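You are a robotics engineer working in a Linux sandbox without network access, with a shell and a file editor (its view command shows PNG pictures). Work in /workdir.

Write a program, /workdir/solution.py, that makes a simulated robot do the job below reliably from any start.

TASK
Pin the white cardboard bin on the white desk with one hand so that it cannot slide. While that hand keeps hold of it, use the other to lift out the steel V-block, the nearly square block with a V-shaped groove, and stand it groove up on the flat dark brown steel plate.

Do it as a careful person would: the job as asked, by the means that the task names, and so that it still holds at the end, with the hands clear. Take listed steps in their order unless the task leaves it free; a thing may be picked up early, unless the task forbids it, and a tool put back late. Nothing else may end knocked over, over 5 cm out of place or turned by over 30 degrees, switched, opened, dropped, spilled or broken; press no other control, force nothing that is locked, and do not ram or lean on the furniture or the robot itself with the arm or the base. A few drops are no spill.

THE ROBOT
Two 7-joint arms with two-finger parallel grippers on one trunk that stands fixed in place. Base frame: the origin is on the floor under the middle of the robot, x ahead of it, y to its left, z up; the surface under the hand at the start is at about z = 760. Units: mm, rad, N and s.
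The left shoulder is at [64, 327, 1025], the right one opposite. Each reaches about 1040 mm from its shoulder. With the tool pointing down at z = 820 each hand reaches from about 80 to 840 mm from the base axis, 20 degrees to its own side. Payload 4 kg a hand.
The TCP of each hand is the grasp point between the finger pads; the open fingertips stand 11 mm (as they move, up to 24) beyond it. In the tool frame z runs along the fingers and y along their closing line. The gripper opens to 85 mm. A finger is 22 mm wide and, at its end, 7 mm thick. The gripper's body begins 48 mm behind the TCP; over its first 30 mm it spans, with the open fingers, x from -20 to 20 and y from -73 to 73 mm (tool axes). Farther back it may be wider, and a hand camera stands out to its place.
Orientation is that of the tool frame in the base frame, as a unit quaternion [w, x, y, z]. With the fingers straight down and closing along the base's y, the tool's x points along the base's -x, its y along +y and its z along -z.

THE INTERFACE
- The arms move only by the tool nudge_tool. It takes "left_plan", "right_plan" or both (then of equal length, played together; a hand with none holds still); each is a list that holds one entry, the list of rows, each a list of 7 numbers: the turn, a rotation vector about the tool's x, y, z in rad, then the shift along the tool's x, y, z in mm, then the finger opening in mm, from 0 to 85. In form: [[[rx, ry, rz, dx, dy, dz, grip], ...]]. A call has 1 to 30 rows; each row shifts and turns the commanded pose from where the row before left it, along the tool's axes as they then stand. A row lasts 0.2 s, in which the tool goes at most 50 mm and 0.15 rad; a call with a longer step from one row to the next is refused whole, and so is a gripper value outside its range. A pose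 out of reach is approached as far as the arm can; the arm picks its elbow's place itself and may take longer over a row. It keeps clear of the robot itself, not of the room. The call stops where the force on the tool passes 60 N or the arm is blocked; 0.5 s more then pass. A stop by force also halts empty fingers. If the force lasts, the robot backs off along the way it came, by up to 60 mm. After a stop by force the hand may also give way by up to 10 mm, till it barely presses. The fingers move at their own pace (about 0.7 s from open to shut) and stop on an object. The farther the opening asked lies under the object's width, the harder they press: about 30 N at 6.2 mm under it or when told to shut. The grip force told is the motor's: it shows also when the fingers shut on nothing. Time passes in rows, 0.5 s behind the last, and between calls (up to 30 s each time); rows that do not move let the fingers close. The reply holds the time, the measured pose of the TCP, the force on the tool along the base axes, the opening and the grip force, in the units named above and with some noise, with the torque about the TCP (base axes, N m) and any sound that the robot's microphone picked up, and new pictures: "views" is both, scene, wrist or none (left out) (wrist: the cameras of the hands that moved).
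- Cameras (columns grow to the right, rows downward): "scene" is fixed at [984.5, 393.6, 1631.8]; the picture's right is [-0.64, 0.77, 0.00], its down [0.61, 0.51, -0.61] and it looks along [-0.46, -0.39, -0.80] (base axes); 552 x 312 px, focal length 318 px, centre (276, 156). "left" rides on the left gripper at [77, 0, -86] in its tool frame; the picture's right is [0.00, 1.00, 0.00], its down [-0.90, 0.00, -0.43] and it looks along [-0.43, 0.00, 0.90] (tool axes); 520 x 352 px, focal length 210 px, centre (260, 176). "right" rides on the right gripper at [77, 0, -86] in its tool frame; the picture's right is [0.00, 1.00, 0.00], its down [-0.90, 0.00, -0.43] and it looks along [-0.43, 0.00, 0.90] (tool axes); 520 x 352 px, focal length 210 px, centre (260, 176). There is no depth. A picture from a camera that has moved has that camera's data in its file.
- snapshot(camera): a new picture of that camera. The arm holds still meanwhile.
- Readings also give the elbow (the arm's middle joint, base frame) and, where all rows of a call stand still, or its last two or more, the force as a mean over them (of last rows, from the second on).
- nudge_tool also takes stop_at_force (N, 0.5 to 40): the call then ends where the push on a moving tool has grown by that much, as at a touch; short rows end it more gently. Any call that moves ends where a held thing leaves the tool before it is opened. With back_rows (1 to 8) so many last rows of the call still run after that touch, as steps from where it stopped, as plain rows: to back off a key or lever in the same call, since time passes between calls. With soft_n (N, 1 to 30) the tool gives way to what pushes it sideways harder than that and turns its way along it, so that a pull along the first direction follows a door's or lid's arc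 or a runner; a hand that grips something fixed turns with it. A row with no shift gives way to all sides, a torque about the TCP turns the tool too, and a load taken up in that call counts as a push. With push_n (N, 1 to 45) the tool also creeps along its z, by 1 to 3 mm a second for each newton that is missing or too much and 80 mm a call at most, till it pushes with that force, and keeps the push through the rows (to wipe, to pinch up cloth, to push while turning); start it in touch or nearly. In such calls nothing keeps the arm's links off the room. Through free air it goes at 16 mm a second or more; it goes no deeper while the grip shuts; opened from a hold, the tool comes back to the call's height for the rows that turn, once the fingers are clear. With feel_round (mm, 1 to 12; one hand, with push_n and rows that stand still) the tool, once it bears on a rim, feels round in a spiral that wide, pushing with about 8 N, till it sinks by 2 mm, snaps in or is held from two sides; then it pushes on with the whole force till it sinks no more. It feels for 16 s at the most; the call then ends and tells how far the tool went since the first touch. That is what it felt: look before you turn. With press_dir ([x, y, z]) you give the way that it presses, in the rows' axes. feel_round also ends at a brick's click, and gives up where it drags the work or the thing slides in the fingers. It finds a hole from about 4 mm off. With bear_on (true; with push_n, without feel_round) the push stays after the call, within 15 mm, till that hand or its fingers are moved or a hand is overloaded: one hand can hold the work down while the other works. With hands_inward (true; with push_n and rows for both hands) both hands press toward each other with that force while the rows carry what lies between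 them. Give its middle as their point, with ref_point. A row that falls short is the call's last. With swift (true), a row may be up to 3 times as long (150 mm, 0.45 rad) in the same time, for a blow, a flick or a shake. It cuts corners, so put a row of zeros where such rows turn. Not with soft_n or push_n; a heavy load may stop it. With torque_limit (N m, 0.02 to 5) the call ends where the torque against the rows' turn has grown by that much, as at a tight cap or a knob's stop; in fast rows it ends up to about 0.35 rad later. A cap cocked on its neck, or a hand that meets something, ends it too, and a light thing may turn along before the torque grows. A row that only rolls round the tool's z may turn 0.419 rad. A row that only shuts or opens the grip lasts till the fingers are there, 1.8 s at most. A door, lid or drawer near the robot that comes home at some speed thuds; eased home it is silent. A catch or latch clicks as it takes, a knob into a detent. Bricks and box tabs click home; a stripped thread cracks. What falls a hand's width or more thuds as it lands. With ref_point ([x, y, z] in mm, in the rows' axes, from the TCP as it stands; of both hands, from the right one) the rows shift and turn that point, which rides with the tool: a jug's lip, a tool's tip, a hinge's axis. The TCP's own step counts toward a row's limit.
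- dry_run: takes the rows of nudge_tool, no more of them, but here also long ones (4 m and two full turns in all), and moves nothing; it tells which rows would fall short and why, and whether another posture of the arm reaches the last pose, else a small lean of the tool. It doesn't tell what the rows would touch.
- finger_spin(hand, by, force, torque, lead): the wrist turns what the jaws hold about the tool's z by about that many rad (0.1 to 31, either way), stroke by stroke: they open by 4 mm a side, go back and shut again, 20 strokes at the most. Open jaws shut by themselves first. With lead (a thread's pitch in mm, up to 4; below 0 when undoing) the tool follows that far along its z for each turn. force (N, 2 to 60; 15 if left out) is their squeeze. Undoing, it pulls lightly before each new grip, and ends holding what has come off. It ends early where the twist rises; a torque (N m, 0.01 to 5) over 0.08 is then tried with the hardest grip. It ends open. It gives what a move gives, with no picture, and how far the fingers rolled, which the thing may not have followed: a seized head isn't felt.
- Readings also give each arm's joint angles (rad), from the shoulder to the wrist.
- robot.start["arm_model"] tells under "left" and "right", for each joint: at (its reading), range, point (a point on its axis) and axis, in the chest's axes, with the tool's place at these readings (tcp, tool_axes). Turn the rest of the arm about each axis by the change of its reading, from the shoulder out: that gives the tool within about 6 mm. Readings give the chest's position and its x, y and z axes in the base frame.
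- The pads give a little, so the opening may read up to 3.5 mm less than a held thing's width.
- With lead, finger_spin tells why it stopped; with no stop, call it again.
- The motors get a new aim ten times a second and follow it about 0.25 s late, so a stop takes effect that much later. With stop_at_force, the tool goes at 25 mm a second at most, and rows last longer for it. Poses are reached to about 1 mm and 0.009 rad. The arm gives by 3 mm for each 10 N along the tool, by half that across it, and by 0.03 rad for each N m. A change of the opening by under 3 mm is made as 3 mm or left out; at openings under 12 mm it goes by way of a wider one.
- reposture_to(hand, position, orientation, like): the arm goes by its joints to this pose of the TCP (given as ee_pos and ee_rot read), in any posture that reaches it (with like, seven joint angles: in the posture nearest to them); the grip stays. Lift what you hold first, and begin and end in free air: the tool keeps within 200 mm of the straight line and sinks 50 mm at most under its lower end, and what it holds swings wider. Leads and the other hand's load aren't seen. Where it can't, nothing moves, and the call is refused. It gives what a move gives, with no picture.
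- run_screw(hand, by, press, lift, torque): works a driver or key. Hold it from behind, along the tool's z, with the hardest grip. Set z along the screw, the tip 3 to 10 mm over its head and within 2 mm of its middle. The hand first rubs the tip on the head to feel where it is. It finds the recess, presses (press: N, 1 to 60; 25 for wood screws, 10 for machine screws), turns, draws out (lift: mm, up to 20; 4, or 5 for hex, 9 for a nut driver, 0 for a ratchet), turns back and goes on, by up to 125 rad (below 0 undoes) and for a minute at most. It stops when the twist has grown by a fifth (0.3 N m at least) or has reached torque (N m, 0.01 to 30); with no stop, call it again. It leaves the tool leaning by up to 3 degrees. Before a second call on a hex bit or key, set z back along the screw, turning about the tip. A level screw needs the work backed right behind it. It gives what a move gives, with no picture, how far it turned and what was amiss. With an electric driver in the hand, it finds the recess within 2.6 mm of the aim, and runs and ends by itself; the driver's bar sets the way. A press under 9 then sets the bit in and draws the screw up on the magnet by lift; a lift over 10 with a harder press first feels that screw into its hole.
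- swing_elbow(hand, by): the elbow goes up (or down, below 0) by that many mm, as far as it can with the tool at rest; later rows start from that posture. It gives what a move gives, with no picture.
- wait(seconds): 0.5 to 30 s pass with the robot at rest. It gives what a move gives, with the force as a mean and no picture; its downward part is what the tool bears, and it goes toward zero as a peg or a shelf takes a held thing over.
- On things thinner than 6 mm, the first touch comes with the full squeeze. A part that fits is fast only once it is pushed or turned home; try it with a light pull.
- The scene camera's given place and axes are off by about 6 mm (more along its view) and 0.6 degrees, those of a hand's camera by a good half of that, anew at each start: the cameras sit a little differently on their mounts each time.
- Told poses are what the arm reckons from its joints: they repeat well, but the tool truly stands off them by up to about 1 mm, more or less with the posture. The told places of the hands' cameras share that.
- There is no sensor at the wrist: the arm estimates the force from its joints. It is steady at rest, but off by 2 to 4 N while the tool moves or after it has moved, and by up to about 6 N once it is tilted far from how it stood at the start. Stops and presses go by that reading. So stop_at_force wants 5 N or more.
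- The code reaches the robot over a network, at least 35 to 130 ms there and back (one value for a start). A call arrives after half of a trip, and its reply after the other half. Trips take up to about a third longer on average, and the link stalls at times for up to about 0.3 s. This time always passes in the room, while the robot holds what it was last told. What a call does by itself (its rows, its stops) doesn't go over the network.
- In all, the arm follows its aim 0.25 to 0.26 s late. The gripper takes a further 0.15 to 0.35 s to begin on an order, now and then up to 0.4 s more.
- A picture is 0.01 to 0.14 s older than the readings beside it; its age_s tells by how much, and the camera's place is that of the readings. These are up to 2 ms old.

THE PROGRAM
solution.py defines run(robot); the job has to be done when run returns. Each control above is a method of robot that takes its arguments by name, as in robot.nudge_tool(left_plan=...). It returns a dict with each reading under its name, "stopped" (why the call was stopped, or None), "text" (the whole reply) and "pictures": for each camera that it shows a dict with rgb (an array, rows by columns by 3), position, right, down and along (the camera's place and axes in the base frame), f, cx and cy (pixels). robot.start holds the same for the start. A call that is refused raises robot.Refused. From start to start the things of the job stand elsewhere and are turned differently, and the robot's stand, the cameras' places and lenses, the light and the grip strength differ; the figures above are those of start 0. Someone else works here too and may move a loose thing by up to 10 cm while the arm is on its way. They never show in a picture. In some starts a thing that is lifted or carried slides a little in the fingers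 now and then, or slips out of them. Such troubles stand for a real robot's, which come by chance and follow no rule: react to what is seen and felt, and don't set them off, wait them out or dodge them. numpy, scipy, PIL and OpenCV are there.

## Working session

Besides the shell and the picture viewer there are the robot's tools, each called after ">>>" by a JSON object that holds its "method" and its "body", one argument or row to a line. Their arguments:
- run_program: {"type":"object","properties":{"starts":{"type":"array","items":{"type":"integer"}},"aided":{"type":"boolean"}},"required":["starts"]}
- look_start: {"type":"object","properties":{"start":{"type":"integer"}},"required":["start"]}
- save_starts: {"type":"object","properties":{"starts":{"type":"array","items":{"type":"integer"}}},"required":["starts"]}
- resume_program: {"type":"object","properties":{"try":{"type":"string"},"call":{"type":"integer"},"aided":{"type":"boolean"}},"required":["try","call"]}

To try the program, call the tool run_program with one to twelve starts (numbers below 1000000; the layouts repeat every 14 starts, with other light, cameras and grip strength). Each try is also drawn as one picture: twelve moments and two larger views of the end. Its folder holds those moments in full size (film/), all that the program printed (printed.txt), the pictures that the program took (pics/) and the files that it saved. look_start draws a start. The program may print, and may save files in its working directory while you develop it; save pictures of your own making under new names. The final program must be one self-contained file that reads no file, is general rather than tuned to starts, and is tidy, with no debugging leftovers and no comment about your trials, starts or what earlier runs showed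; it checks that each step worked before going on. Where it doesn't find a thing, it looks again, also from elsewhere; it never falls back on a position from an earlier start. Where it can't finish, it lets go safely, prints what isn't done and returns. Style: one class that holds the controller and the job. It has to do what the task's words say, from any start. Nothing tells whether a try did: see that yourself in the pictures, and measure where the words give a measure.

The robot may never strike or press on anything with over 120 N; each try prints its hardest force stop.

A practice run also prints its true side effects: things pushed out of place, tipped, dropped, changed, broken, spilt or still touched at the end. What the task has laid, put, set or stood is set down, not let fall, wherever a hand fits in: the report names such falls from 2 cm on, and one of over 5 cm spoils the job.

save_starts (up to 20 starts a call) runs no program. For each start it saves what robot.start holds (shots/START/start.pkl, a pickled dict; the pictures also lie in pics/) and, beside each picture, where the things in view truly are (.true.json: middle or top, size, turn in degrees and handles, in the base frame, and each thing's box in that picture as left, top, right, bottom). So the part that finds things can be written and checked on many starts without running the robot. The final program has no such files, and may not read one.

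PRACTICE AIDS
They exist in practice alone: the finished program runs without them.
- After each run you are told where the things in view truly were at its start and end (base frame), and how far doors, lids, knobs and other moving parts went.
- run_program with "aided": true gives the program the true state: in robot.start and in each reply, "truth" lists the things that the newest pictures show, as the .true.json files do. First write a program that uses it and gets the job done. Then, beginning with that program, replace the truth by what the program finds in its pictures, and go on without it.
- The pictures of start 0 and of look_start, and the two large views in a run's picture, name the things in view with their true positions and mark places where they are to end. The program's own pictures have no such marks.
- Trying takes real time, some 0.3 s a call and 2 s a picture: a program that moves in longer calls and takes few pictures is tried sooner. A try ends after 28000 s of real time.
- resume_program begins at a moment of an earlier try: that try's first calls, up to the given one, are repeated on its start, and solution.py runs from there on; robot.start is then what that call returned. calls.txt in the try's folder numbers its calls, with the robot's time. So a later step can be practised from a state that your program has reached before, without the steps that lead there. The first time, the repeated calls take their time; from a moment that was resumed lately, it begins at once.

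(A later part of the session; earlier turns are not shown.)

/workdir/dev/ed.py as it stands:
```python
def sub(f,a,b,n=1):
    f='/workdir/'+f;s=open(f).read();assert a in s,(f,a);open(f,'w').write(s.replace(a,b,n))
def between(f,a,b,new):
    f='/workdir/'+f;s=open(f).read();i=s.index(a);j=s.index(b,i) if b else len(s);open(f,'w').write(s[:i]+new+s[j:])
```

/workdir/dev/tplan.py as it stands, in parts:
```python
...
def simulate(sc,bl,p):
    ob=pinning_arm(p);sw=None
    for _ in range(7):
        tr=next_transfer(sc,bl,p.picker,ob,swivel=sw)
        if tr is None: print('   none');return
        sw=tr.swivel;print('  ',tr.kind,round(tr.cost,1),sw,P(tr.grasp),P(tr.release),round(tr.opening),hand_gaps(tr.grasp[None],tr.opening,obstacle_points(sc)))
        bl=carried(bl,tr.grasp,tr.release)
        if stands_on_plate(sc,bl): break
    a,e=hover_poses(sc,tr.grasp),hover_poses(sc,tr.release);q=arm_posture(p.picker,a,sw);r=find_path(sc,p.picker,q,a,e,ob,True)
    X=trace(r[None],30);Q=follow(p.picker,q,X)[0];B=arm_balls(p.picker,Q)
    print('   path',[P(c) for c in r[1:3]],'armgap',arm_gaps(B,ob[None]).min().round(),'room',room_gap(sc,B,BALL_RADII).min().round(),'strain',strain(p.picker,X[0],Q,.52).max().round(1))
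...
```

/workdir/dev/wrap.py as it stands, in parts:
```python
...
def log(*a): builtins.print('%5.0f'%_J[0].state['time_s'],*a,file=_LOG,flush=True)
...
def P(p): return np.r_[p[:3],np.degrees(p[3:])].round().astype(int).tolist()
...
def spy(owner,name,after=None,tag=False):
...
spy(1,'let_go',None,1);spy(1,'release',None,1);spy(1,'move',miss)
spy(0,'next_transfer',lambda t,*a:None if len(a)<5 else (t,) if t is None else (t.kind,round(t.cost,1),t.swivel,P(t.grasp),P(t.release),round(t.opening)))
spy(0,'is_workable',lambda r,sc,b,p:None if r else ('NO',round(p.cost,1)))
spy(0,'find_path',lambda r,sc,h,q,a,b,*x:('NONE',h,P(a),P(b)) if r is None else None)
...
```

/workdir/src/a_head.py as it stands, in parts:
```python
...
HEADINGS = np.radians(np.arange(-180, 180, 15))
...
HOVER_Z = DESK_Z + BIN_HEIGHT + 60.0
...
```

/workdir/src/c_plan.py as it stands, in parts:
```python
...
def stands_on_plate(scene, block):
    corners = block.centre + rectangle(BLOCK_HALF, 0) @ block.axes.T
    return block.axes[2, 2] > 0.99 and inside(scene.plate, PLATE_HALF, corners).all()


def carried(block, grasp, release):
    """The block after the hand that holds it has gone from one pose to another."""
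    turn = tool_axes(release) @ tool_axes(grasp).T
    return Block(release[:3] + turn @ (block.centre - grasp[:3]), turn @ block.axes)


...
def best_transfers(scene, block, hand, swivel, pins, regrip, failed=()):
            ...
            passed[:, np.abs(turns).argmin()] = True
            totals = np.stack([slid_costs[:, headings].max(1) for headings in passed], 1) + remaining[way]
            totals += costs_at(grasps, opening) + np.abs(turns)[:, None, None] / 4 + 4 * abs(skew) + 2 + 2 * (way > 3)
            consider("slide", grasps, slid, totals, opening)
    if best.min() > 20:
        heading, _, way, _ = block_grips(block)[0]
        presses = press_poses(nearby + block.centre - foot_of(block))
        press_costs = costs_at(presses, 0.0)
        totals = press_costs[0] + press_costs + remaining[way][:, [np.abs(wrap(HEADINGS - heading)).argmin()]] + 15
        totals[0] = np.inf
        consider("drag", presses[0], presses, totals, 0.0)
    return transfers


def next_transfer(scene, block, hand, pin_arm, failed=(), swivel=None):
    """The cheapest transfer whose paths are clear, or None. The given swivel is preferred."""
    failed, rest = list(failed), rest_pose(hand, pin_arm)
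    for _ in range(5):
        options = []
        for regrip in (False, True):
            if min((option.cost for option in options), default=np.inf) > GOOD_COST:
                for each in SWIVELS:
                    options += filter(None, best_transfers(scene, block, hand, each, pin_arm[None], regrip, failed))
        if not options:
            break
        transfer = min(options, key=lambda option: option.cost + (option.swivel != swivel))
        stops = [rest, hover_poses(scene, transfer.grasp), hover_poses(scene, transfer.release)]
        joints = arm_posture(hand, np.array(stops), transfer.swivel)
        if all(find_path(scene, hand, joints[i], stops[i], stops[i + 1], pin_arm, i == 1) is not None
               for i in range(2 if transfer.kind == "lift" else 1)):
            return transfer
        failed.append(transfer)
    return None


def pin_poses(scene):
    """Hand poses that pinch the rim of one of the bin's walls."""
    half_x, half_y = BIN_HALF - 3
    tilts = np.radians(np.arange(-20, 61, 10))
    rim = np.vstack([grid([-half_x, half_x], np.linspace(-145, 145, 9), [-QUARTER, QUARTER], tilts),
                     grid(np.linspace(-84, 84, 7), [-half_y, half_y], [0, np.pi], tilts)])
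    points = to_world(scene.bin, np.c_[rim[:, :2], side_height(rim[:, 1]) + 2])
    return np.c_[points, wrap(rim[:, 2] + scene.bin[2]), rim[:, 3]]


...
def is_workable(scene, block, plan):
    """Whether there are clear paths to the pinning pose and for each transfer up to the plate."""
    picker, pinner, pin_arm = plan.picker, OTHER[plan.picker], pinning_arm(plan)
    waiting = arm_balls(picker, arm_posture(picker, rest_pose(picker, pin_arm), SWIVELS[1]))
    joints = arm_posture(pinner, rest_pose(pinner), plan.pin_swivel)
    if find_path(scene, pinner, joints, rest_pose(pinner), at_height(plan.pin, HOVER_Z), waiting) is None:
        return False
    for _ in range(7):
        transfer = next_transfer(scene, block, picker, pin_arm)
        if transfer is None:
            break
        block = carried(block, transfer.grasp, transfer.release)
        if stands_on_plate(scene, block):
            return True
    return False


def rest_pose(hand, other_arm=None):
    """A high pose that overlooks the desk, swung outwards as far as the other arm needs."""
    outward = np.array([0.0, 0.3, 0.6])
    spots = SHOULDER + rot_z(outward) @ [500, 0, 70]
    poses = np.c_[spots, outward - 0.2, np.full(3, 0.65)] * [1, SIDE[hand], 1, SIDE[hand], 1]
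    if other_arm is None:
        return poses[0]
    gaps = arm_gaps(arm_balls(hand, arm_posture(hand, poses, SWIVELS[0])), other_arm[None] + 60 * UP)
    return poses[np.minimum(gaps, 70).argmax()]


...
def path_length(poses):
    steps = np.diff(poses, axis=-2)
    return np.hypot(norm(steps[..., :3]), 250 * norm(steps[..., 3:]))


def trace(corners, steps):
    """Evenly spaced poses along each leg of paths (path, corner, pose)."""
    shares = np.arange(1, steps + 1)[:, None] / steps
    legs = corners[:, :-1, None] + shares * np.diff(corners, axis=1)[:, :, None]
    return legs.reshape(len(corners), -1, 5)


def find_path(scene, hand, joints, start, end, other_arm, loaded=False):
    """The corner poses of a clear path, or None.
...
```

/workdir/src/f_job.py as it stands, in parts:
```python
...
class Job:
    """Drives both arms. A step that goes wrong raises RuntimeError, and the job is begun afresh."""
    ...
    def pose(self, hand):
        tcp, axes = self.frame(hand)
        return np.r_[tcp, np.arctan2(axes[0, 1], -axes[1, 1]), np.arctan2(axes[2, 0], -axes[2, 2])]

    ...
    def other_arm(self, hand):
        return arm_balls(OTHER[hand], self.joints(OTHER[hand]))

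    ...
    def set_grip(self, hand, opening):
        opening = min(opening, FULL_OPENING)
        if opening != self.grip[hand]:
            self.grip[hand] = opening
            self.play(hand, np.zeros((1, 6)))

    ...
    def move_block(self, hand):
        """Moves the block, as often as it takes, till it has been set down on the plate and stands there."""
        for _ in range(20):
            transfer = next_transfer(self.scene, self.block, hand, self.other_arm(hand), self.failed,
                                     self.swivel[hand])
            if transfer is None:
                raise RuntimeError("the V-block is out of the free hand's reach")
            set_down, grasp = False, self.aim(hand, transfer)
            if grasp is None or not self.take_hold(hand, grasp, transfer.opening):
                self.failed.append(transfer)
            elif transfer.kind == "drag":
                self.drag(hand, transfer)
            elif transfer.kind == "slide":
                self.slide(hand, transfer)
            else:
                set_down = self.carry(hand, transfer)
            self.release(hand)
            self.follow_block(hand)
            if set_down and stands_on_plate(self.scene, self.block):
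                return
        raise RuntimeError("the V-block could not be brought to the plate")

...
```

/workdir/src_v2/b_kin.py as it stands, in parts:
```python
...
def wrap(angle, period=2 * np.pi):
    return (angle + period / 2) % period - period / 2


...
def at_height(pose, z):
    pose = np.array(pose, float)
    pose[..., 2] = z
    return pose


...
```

```bash
cd /workdir && python - <<'E'
exec(open('/workdir/dev/ed.py').read())
f='src/c_plan.py'
sub(f,'''        totals = press_costs[0] + press_costs + remaining[way][:, [np.abs(wrap(HEADINGS - heading)).argmin()]] + 15
''','''        onward = remaining[way][:, [np.abs(wrap(HEADINGS - heading)).argmin()]]
        totals = press_costs[0] + press_costs + np.minimum(onward, 60) + 15
''')
between(f,'''    if find_path(scene, pinner, joints''','def rest_pose','''    path = find_path(scene, pinner, joints, rest_pose(pinner), at_height(plan.pin, HOVER_Z), waiting)
    return path is not None and bool(all_transfers(scene, block, picker, pin_arm))


''')
sub(f,'def next_transfer(scene, block, hand, pin_arm, failed=(), swivel=None):','def next_transfer(scene, block, hand, pin_arm, failed, swivel):')
sub(f,'def pin_poses(','''def all_transfers(scene, block, hand, pin_arm, failed=(), swivel=None):
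    """The transfers that stand the block on the plate; an empty list if no way is found."""
    transfers = []
    while len(transfers) < 6:
        transfer = next_transfer(scene, block, hand, pin_arm, failed, swivel)
        if transfer is None or (len(transfers) > 1 and transfer.cost > transfers[-2].cost - 1):
            break
        transfers.append(transfer)
        block, swivel = carried(block, transfer.grasp, transfer.release), transfer.swivel
        if stands_on_plate(scene, block) and transfer.kind == "lift":
            return transfers
    return []


def pin_poses(''')
sub('src/f_job.py','''            transfer = next_transfer(self.scene, self.block, hand, self.other_arm(hand), self.failed,
                                     self.swivel[hand])
            if transfer is None:
                raise RuntimeError("the V-block is out of the free hand's reach")
''','''            transfers = all_transfers(self.scene, self.block, hand, self.other_arm(hand), self.failed,
                                      self.swivel[hand])
            if not transfers:
                raise RuntimeError("the V-block is out of the free hand's reach")
            transfer = transfers[0]
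''')
between('dev/wrap.py',"spy(0,'next_transfer'","spy(0,'is_workable'","spy(0,'all_transfers',lambda T,*a:None if len(a)<5 else ['%s%.0f'%(t.kind,t.cost) for t in T]+[(t.swivel,P(t.grasp),P(t.release),round(t.opening)) for t in T[:1]])\n")
sub('dev/tplan.py','swivel=sw)','(),sw)')
E
cat > dev/drops.py <<'E'

# ======== practice only: lets the block fall on purpose, to test the recovery
_shift=Job.shift_block;_DROPS=[3];_RNG=[]
def _dropping(s,h,corners,stride,**k):
    if not _RNG: _RNG.append(np.random.default_rng(int(abs(s.robot.start['pictures']['scene']['position'][0])*100)))
    if stride!=25 or not _DROPS[0]: return _shift(s,h,corners,stride,**k)
    _DROPS[0]-=1;X=trace(corners[None],30)[0];L=np.r_[0,np.cumsum(path_length(X))];r=_RNG[0]
    X=X[L<=(r.uniform(0,170) if r.random()<.7 else r.uniform(0,L[-1]))][::-4][::-1].copy()
    if r.random()<.5: X[-1,4]+=.5 if X[-1,4]<.3 else -.4;X[-1,2]+=8
    if _shift(s,h,X,25):
        start=s.pose(h);s.set_grip(h,62);s.set_grip(h,0);log('TEST DROP',P(start))
    return False
Job.shift_block=_dropping
E
dev/build.sh dev/wrap.py dev/drops.py
```

```text
(no output)
```

>>> {"method": "run_program", "body": {
  "starts": [100,101,102,103,104,105,106,107,108,109],
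  "aided": true
}}

```text
start 100: the program ran to its end; ended at 1293 s after 404 calls; force stops 0; side effects: none; picture: runs/017_start100/film.png
truly, at the start (base frame, mm): lot bin middle [751.0, 289.0, 805.0], turned 51.0 degrees; vee block middle [834.0, 292.0, 781.0], turned -15.0 degrees; steel plate middle [843.0, -150.0, 763.0], turned -148.0 degrees; chuck jaw middle [651.0, 271.0, 781.0], turned -53.0 degrees
truly, at the end (base frame, mm): lot bin middle [751.0, 290.0, 805.0], turned 51.0 degrees; vee block middle [845.0, -151.0, 784.0], turned 90.0 degrees; steel plate middle [843.0, -150.0, 763.0], turned -148.0 degrees; chuck jaw middle [651.0, 272.0, 781.0], turned -53.0 degrees; strap clamp middle [728.0, 394.0, 771.0], turned 158.0 degrees; shop towel middle [766.0, -366.0, 764.0], its own corners [[647.0, -284.0, 761.0], [646.0, -291.0, 762.0], [653.0, -290.0, 764.0], [658.0, -286.0, 765.0]], 27% lying open; chuck jaw middle [772.0, 176.0, 781.0], turned 116.0 degrees; strap clamp middle [825.0, 217.0, 771.0], turned 148.0 degrees
Letting go, because the V-block is out of the free hand's reach.
Letting go, because the V-block was lost from sight.
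Letting go, because the V-block was not found.
Letting go, because the V-block was not found.
The V-block stands groove up on the plate.

start 101: the program ran to its end; ended at 306 s after 129 calls; force stops 0; side effects: none; picture: runs/017_start101/film.png
truly, at the start (base frame, mm): lot bin middle [794.0, 258.0, 805.0], turned -142.0 degrees; vee block middle [713.0, 273.0, 781.0], turned 152.0 degrees; steel plate middle [772.0, -282.0, 763.0], turned 50.0 degrees; shop towel middle [516.0, -366.0, 764.0], its own corners [[397.0, -284.0, 761.0], [396.0, -291.0, 762.0], [403.0, -290.0, 764.0], [408.0, -286.0, 765.0]], 27% lying open; strap clamp middle [738.0, 345.0, 771.0], turned -44.0 degrees; strap clamp middle [794.0, 151.0, 771.0], turned -35.0 degrees
truly, at the end (base frame, mm): lot bin middle [794.0, 256.0, 805.0], turned -142.0 degrees; vee block middle [724.0, -305.0, 784.0], turned 135.0 degrees; steel plate middle [772.0, -282.0, 763.0], turned 50.0 degrees; shop towel middle [516.0, -366.0, 764.0], its own corners [[397.0, -284.0, 761.0], [396.0, -291.0, 762.0], [403.0, -290.0, 764.0], [408.0, -286.0, 765.0]], 27% lying open; strap clamp middle [739.0, 343.0, 771.0], turned -44.0 degrees; chuck jaw middle [800.0, 372.0, 781.0], turned -77.0 degrees; strap clamp middle [794.0, 150.0, 771.0], turned -35.0 degrees
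The V-block stands groove up on the plate.

start 102: the program ran to its end; ended at 462 s after 196 calls; force stops 0; side effects: vee block was dropped, not set down; picture: runs/017_start102/film.png
truly, at the start (base frame, mm): lot bin middle [681.0, 333.0, 805.0], turned 105.0 degrees; vee block middle [728.0, 401.0, 781.0], turned 38.0 degrees; steel plate middle [603.0, -70.0, 763.0], turned 25.0 degrees; strap clamp middle [583.0, 375.0, 771.0], turned -149.0 degrees; chuck jaw middle [636.0, 242.0, 781.0], turned 1.0 degrees
truly, at the end (base frame, mm): lot bin middle [682.0, 335.0, 805.0], turned 104.0 degrees; vee block middle [604.0, -69.0, 784.0], turned -90.0 degrees; steel plate middle [603.0, -70.0, 763.0], turned 25.0 degrees; strap clamp middle [584.0, 379.0, 771.0], turned -149.0 degrees; shop towel middle [716.0, -366.0, 764.0], its own corners [[597.0, -284.0, 761.0], [596.0, -291.0, 762.0], [603.0, -290.0, 764.0], [608.0, -286.0, 765.0]], 27% lying open; chuck jaw middle [636.0, 245.0, 781.0], turned 0.0 degrees; strap clamp middle [790.0, 359.0, 771.0], turned -162.0 degrees
The V-block stands groove up on the plate.

start 103: the program ran to its end; ended at 413 s after 147 calls; force stops 0; side effects: vee block was dropped, not set down; picture: runs/017_start103/film.png
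truly, at the start (base frame, mm): lot bin middle [684.0, 247.0, 805.0], turned -69.0 degrees; vee block middle [645.0, 174.0, 781.0], turned -135.0 degrees; steel plate middle [791.0, -195.0, 763.0], turned 126.0 degrees; chuck jaw middle [575.0, 286.0, 781.0], turned -4.0 degrees; strap clamp middle [585.0, 219.0, 771.0], turned 28.0 degrees; chuck jaw middle [719.0, 342.0, 781.0], turned -173.0 degrees
truly, at the end (base frame, mm): lot bin middle [682.0, 248.0, 805.0], turned -69.0 degrees; vee block middle [780.0, -144.0, 784.0], turned -164.0 degrees; steel plate middle [791.0, -195.0, 763.0], turned 126.0 degrees; chuck jaw middle [573.0, 288.0, 781.0], turned -4.0 degrees; strap clamp middle [583.0, 221.0, 771.0], turned 28.0 degrees; chuck jaw middle [717.0, 344.0, 781.0], turned -173.0 degrees; shop towel middle [716.0, -416.0, 764.0], its own corners [[597.0, -334.0, 761.0], [596.0, -341.0, 762.0], [603.0, -340.0, 764.0], [608.0, -336.0, 765.0]], 27% lying open; strap clamp middle [784.0, 216.0, 771.0], turned 37.0 degrees
The V-block stands groove up on the plate.

start 104: the program ran to its end; ended at 1071 s after 284 calls; force stops 0; side effects: vee block was dropped, not set down; vee block was let fall 11 cm into its place; picture: runs/017_start104/film.png
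truly, at the start (base frame, mm): lot bin middle [835.0, 110.0, 805.0], turned 101.0 degrees; vee block middle [886.0, 175.0, 781.0], turned 35.0 degrees; steel plate middle [787.0, -164.0, 763.0], turned 85.0 degrees; strap clamp middle [740.0, 159.0, 771.0], turned -152.0 degrees; chuck jaw middle [784.0, 22.0, 781.0], turned -3.0 degrees
truly, at the end (base frame, mm): lot bin middle [835.0, 111.0, 805.0], turned 101.0 degrees; vee block middle [888.0, -65.0, 781.0], turned 20.0 degrees; steel plate middle [787.0, -164.0, 763.0], turned 85.0 degrees; shop towel middle [766.0, -415.0, 764.0], its own corners [[647.0, -334.0, 761.0], [646.0, -341.0, 762.0], [653.0, -340.0, 764.0], [658.0, -336.0, 765.0]], 27% lying open; strap clamp middle [740.0, 160.0, 771.0], turned -152.0 degrees
Letting go, because the V-block was lost from sight.
Letting go, because the V-block was not found.
Letting go, because the V-block was not found.
Letting go, because the V-block was not found.
Letting go, because the V-block was not found.
Not done: the V-block has not been stood groove up on the plate, because the V-block was not found.

start 105: the program ran to its end; ended at 1181 s after 332 calls; force stops 0; side effects: none; picture: runs/017_start105/film.png
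truly, at the start (base frame, mm): lot bin middle [879.0, 71.0, 805.0], turned -46.0 degrees; vee block middle [871.0, -12.0, 781.0], turned -113.0 degrees; steel plate middle [789.0, -287.0, 763.0], turned 6.0 degrees
truly, at the end (base frame, mm): lot bin middle [880.0, 71.0, 805.0], turned -46.0 degrees; vee block middle [665.0, -241.0, 781.0], turned -79.0 degrees; steel plate middle [789.0, -287.0, 763.0], turned 5.0 degrees; shop towel middle [766.0, -465.0, 764.0], its own corners [[647.0, -384.0, 761.0], [646.0, -391.0, 762.0], [653.0, -390.0, 764.0], [658.0, -386.0, 765.0]], 27% lying open
Letting go, because the V-block was lost from sight.
Letting go, because the V-block was not found.
Letting go, because the V-block was not found.
Letting go, because the V-block was not found.
Letting go, because the V-block was not found.
Not done: the V-block has not been stood groove up on the plate, because the V-block was not found.

start 106: the program ran to its end; ended at 858 s after 253 calls; force stops 0; side effects: vee block on the floor; vee block was dropped, not set down; picture: runs/017_start106/film.png
truly, at the start (base frame, mm): lot bin middle [788.0, 234.0, 805.0], turned -10.0 degrees; vee block middle [831.0, 163.0, 781.0], turned -76.0 degrees; steel plate middle [684.0, -125.0, 763.0], turned 131.0 degrees; chuck jaw middle [698.0, 161.0, 781.0], turned 55.0 degrees
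truly, at the end (base frame, mm): lot bin middle [793.0, 235.0, 805.0], turned -10.0 degrees; steel plate middle [684.0, -125.0, 763.0], turned 131.0 degrees; chuck jaw middle [728.0, 314.0, 781.0], turned -114.0 degrees; chuck jaw middle [703.0, 162.0, 781.0], turned 55.0 degrees; shop towel middle [766.0, -365.0, 764.0], its own corners [[647.0, -284.0, 761.0], [646.0, -291.0, 762.0], [653.0, -290.0, 764.0], [658.0, -286.0, 765.0]], 27% lying open; strap clamp middle [763.0, 134.0, 771.0], turned 90.0 degrees; strap clamp middle [872.0, 307.0, 771.0], turned 97.0 degrees
Letting go, because it found no way there; nothing moved.
Letting go, because the left arm has no clear path.
Letting go, because the V-block was lost from sight.
Letting go, because the V-block was not found.
Letting go, because the V-block was not found.
Not done: the V-block has not been stood groove up on the plate, because the V-block was not found.

start 107: the program ran to its end; ended at 305 s after 127 calls; force stops 0; side effects: none; picture: runs/017_start107/film.png
truly, at the start (base frame, mm): lot bin middle [907.0, 170.0, 805.0], turned 99.0 degrees; vee block middle [960.0, 233.0, 781.0], turned 33.0 degrees; steel plate middle [689.0, -91.0, 763.0], turned -166.0 degrees
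truly, at the end (base frame, mm): lot bin middle [907.0, 171.0, 805.0], turned 99.0 degrees; vee block middle [634.0, -80.0, 784.0], turned -15.0 degrees; steel plate middle [689.0, -91.0, 763.0], turned -166.0 degrees; shop towel middle [766.0, -416.0, 764.0], its own corners [[647.0, -334.0, 761.0], [646.0, -341.0, 762.0], [653.0, -340.0, 764.0], [658.0, -336.0, 765.0]], 27% lying open; strap clamp middle [814.0, 223.0, 771.0], turned -154.0 degrees
The V-block stands groove up on the plate.

start 108: the program ran to its end; ended at 215 s after 99 calls; force stops 0; side effects: none; picture: runs/017_start108/film.png
truly, at the start (base frame, mm): lot bin middle [746.0, 174.0, 805.0], turned -10.0 degrees; vee block middle [788.0, 102.0, 781.0], turned -77.0 degrees; steel plate middle [856.0, -160.0, 763.0], turned 98.0 degrees; chuck jaw middle [683.0, 253.0, 781.0], turned -115.0 degrees; chuck jaw middle [656.0, 101.0, 781.0], turned 55.0 degrees
truly, at the end (base frame, mm): lot bin middle [749.0, 173.0, 805.0], turned -11.0 degrees; vee block middle [856.0, -161.0, 784.0], turned -75.0 degrees; steel plate middle [856.0, -160.0, 763.0], turned 98.0 degrees; chuck jaw middle [686.0, 253.0, 781.0], turned -115.0 degrees; chuck jaw middle [658.0, 101.0, 781.0], turned 54.0 degrees; shop towel middle [816.0, -366.0, 764.0], its own corners [[697.0, -284.0, 761.0], [696.0, -291.0, 762.0], [703.0, -290.0, 764.0], [708.0, -286.0, 765.0]], 27% lying open; strap clamp middle [829.0, 243.0, 771.0], turned 96.0 degrees; strap clamp middle [720.0, 74.0, 771.0], turned 86.0 degrees
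The V-block stands groove up on the plate.

start 109: the program ran to its end; ended at 271 s after 116 calls; force stops 0; side effects: vee block was dropped, not set down; picture: runs/017_start109/film.png
truly, at the start (base frame, mm): lot bin middle [594.0, 183.0, 805.0], turned 152.0 degrees; vee block middle [575.0, 264.0, 781.0], turned 86.0 degrees; steel plate middle [765.0, -227.0, 763.0], turned 165.0 degrees; strap clamp middle [497.0, 140.0, 771.0], turned -101.0 degrees; chuck jaw middle [631.0, 88.0, 781.0], turned 48.0 degrees; strap clamp middle [651.0, 269.0, 771.0], turned -110.0 degrees; shop towel middle [466.0, -416.0, 764.0], its own corners [[347.0, -334.0, 761.0], [346.0, -341.0, 762.0], [353.0, -340.0, 764.0], [358.0, -336.0, 765.0]], 27% lying open; chuck jaw middle [702.0, 225.0, 781.0], turned -143.0 degrees
truly, at the end (base frame, mm): lot bin middle [595.0, 185.0, 805.0], turned 152.0 degrees; vee block middle [765.0, -228.0, 784.0], turned -30.0 degrees; steel plate middle [765.0, -227.0, 763.0], turned 165.0 degrees; strap clamp middle [652.0, 271.0, 771.0], turned -110.0 degrees; shop towel middle [466.0, -416.0, 764.0], its own corners [[347.0, -334.0, 761.0], [346.0, -341.0, 762.0], [353.0, -340.0, 764.0], [358.0, -336.0, 765.0]], 27% lying open; chuck jaw middle [704.0, 227.0, 781.0], turned -142.0 degrees; strap clamp middle [497.0, 141.0, 771.0], turned -101.0 degrees; chuck jaw middle [632.0, 90.0, 781.0], turned 48.0 degrees
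The V-block stands groove up on the plate.
```

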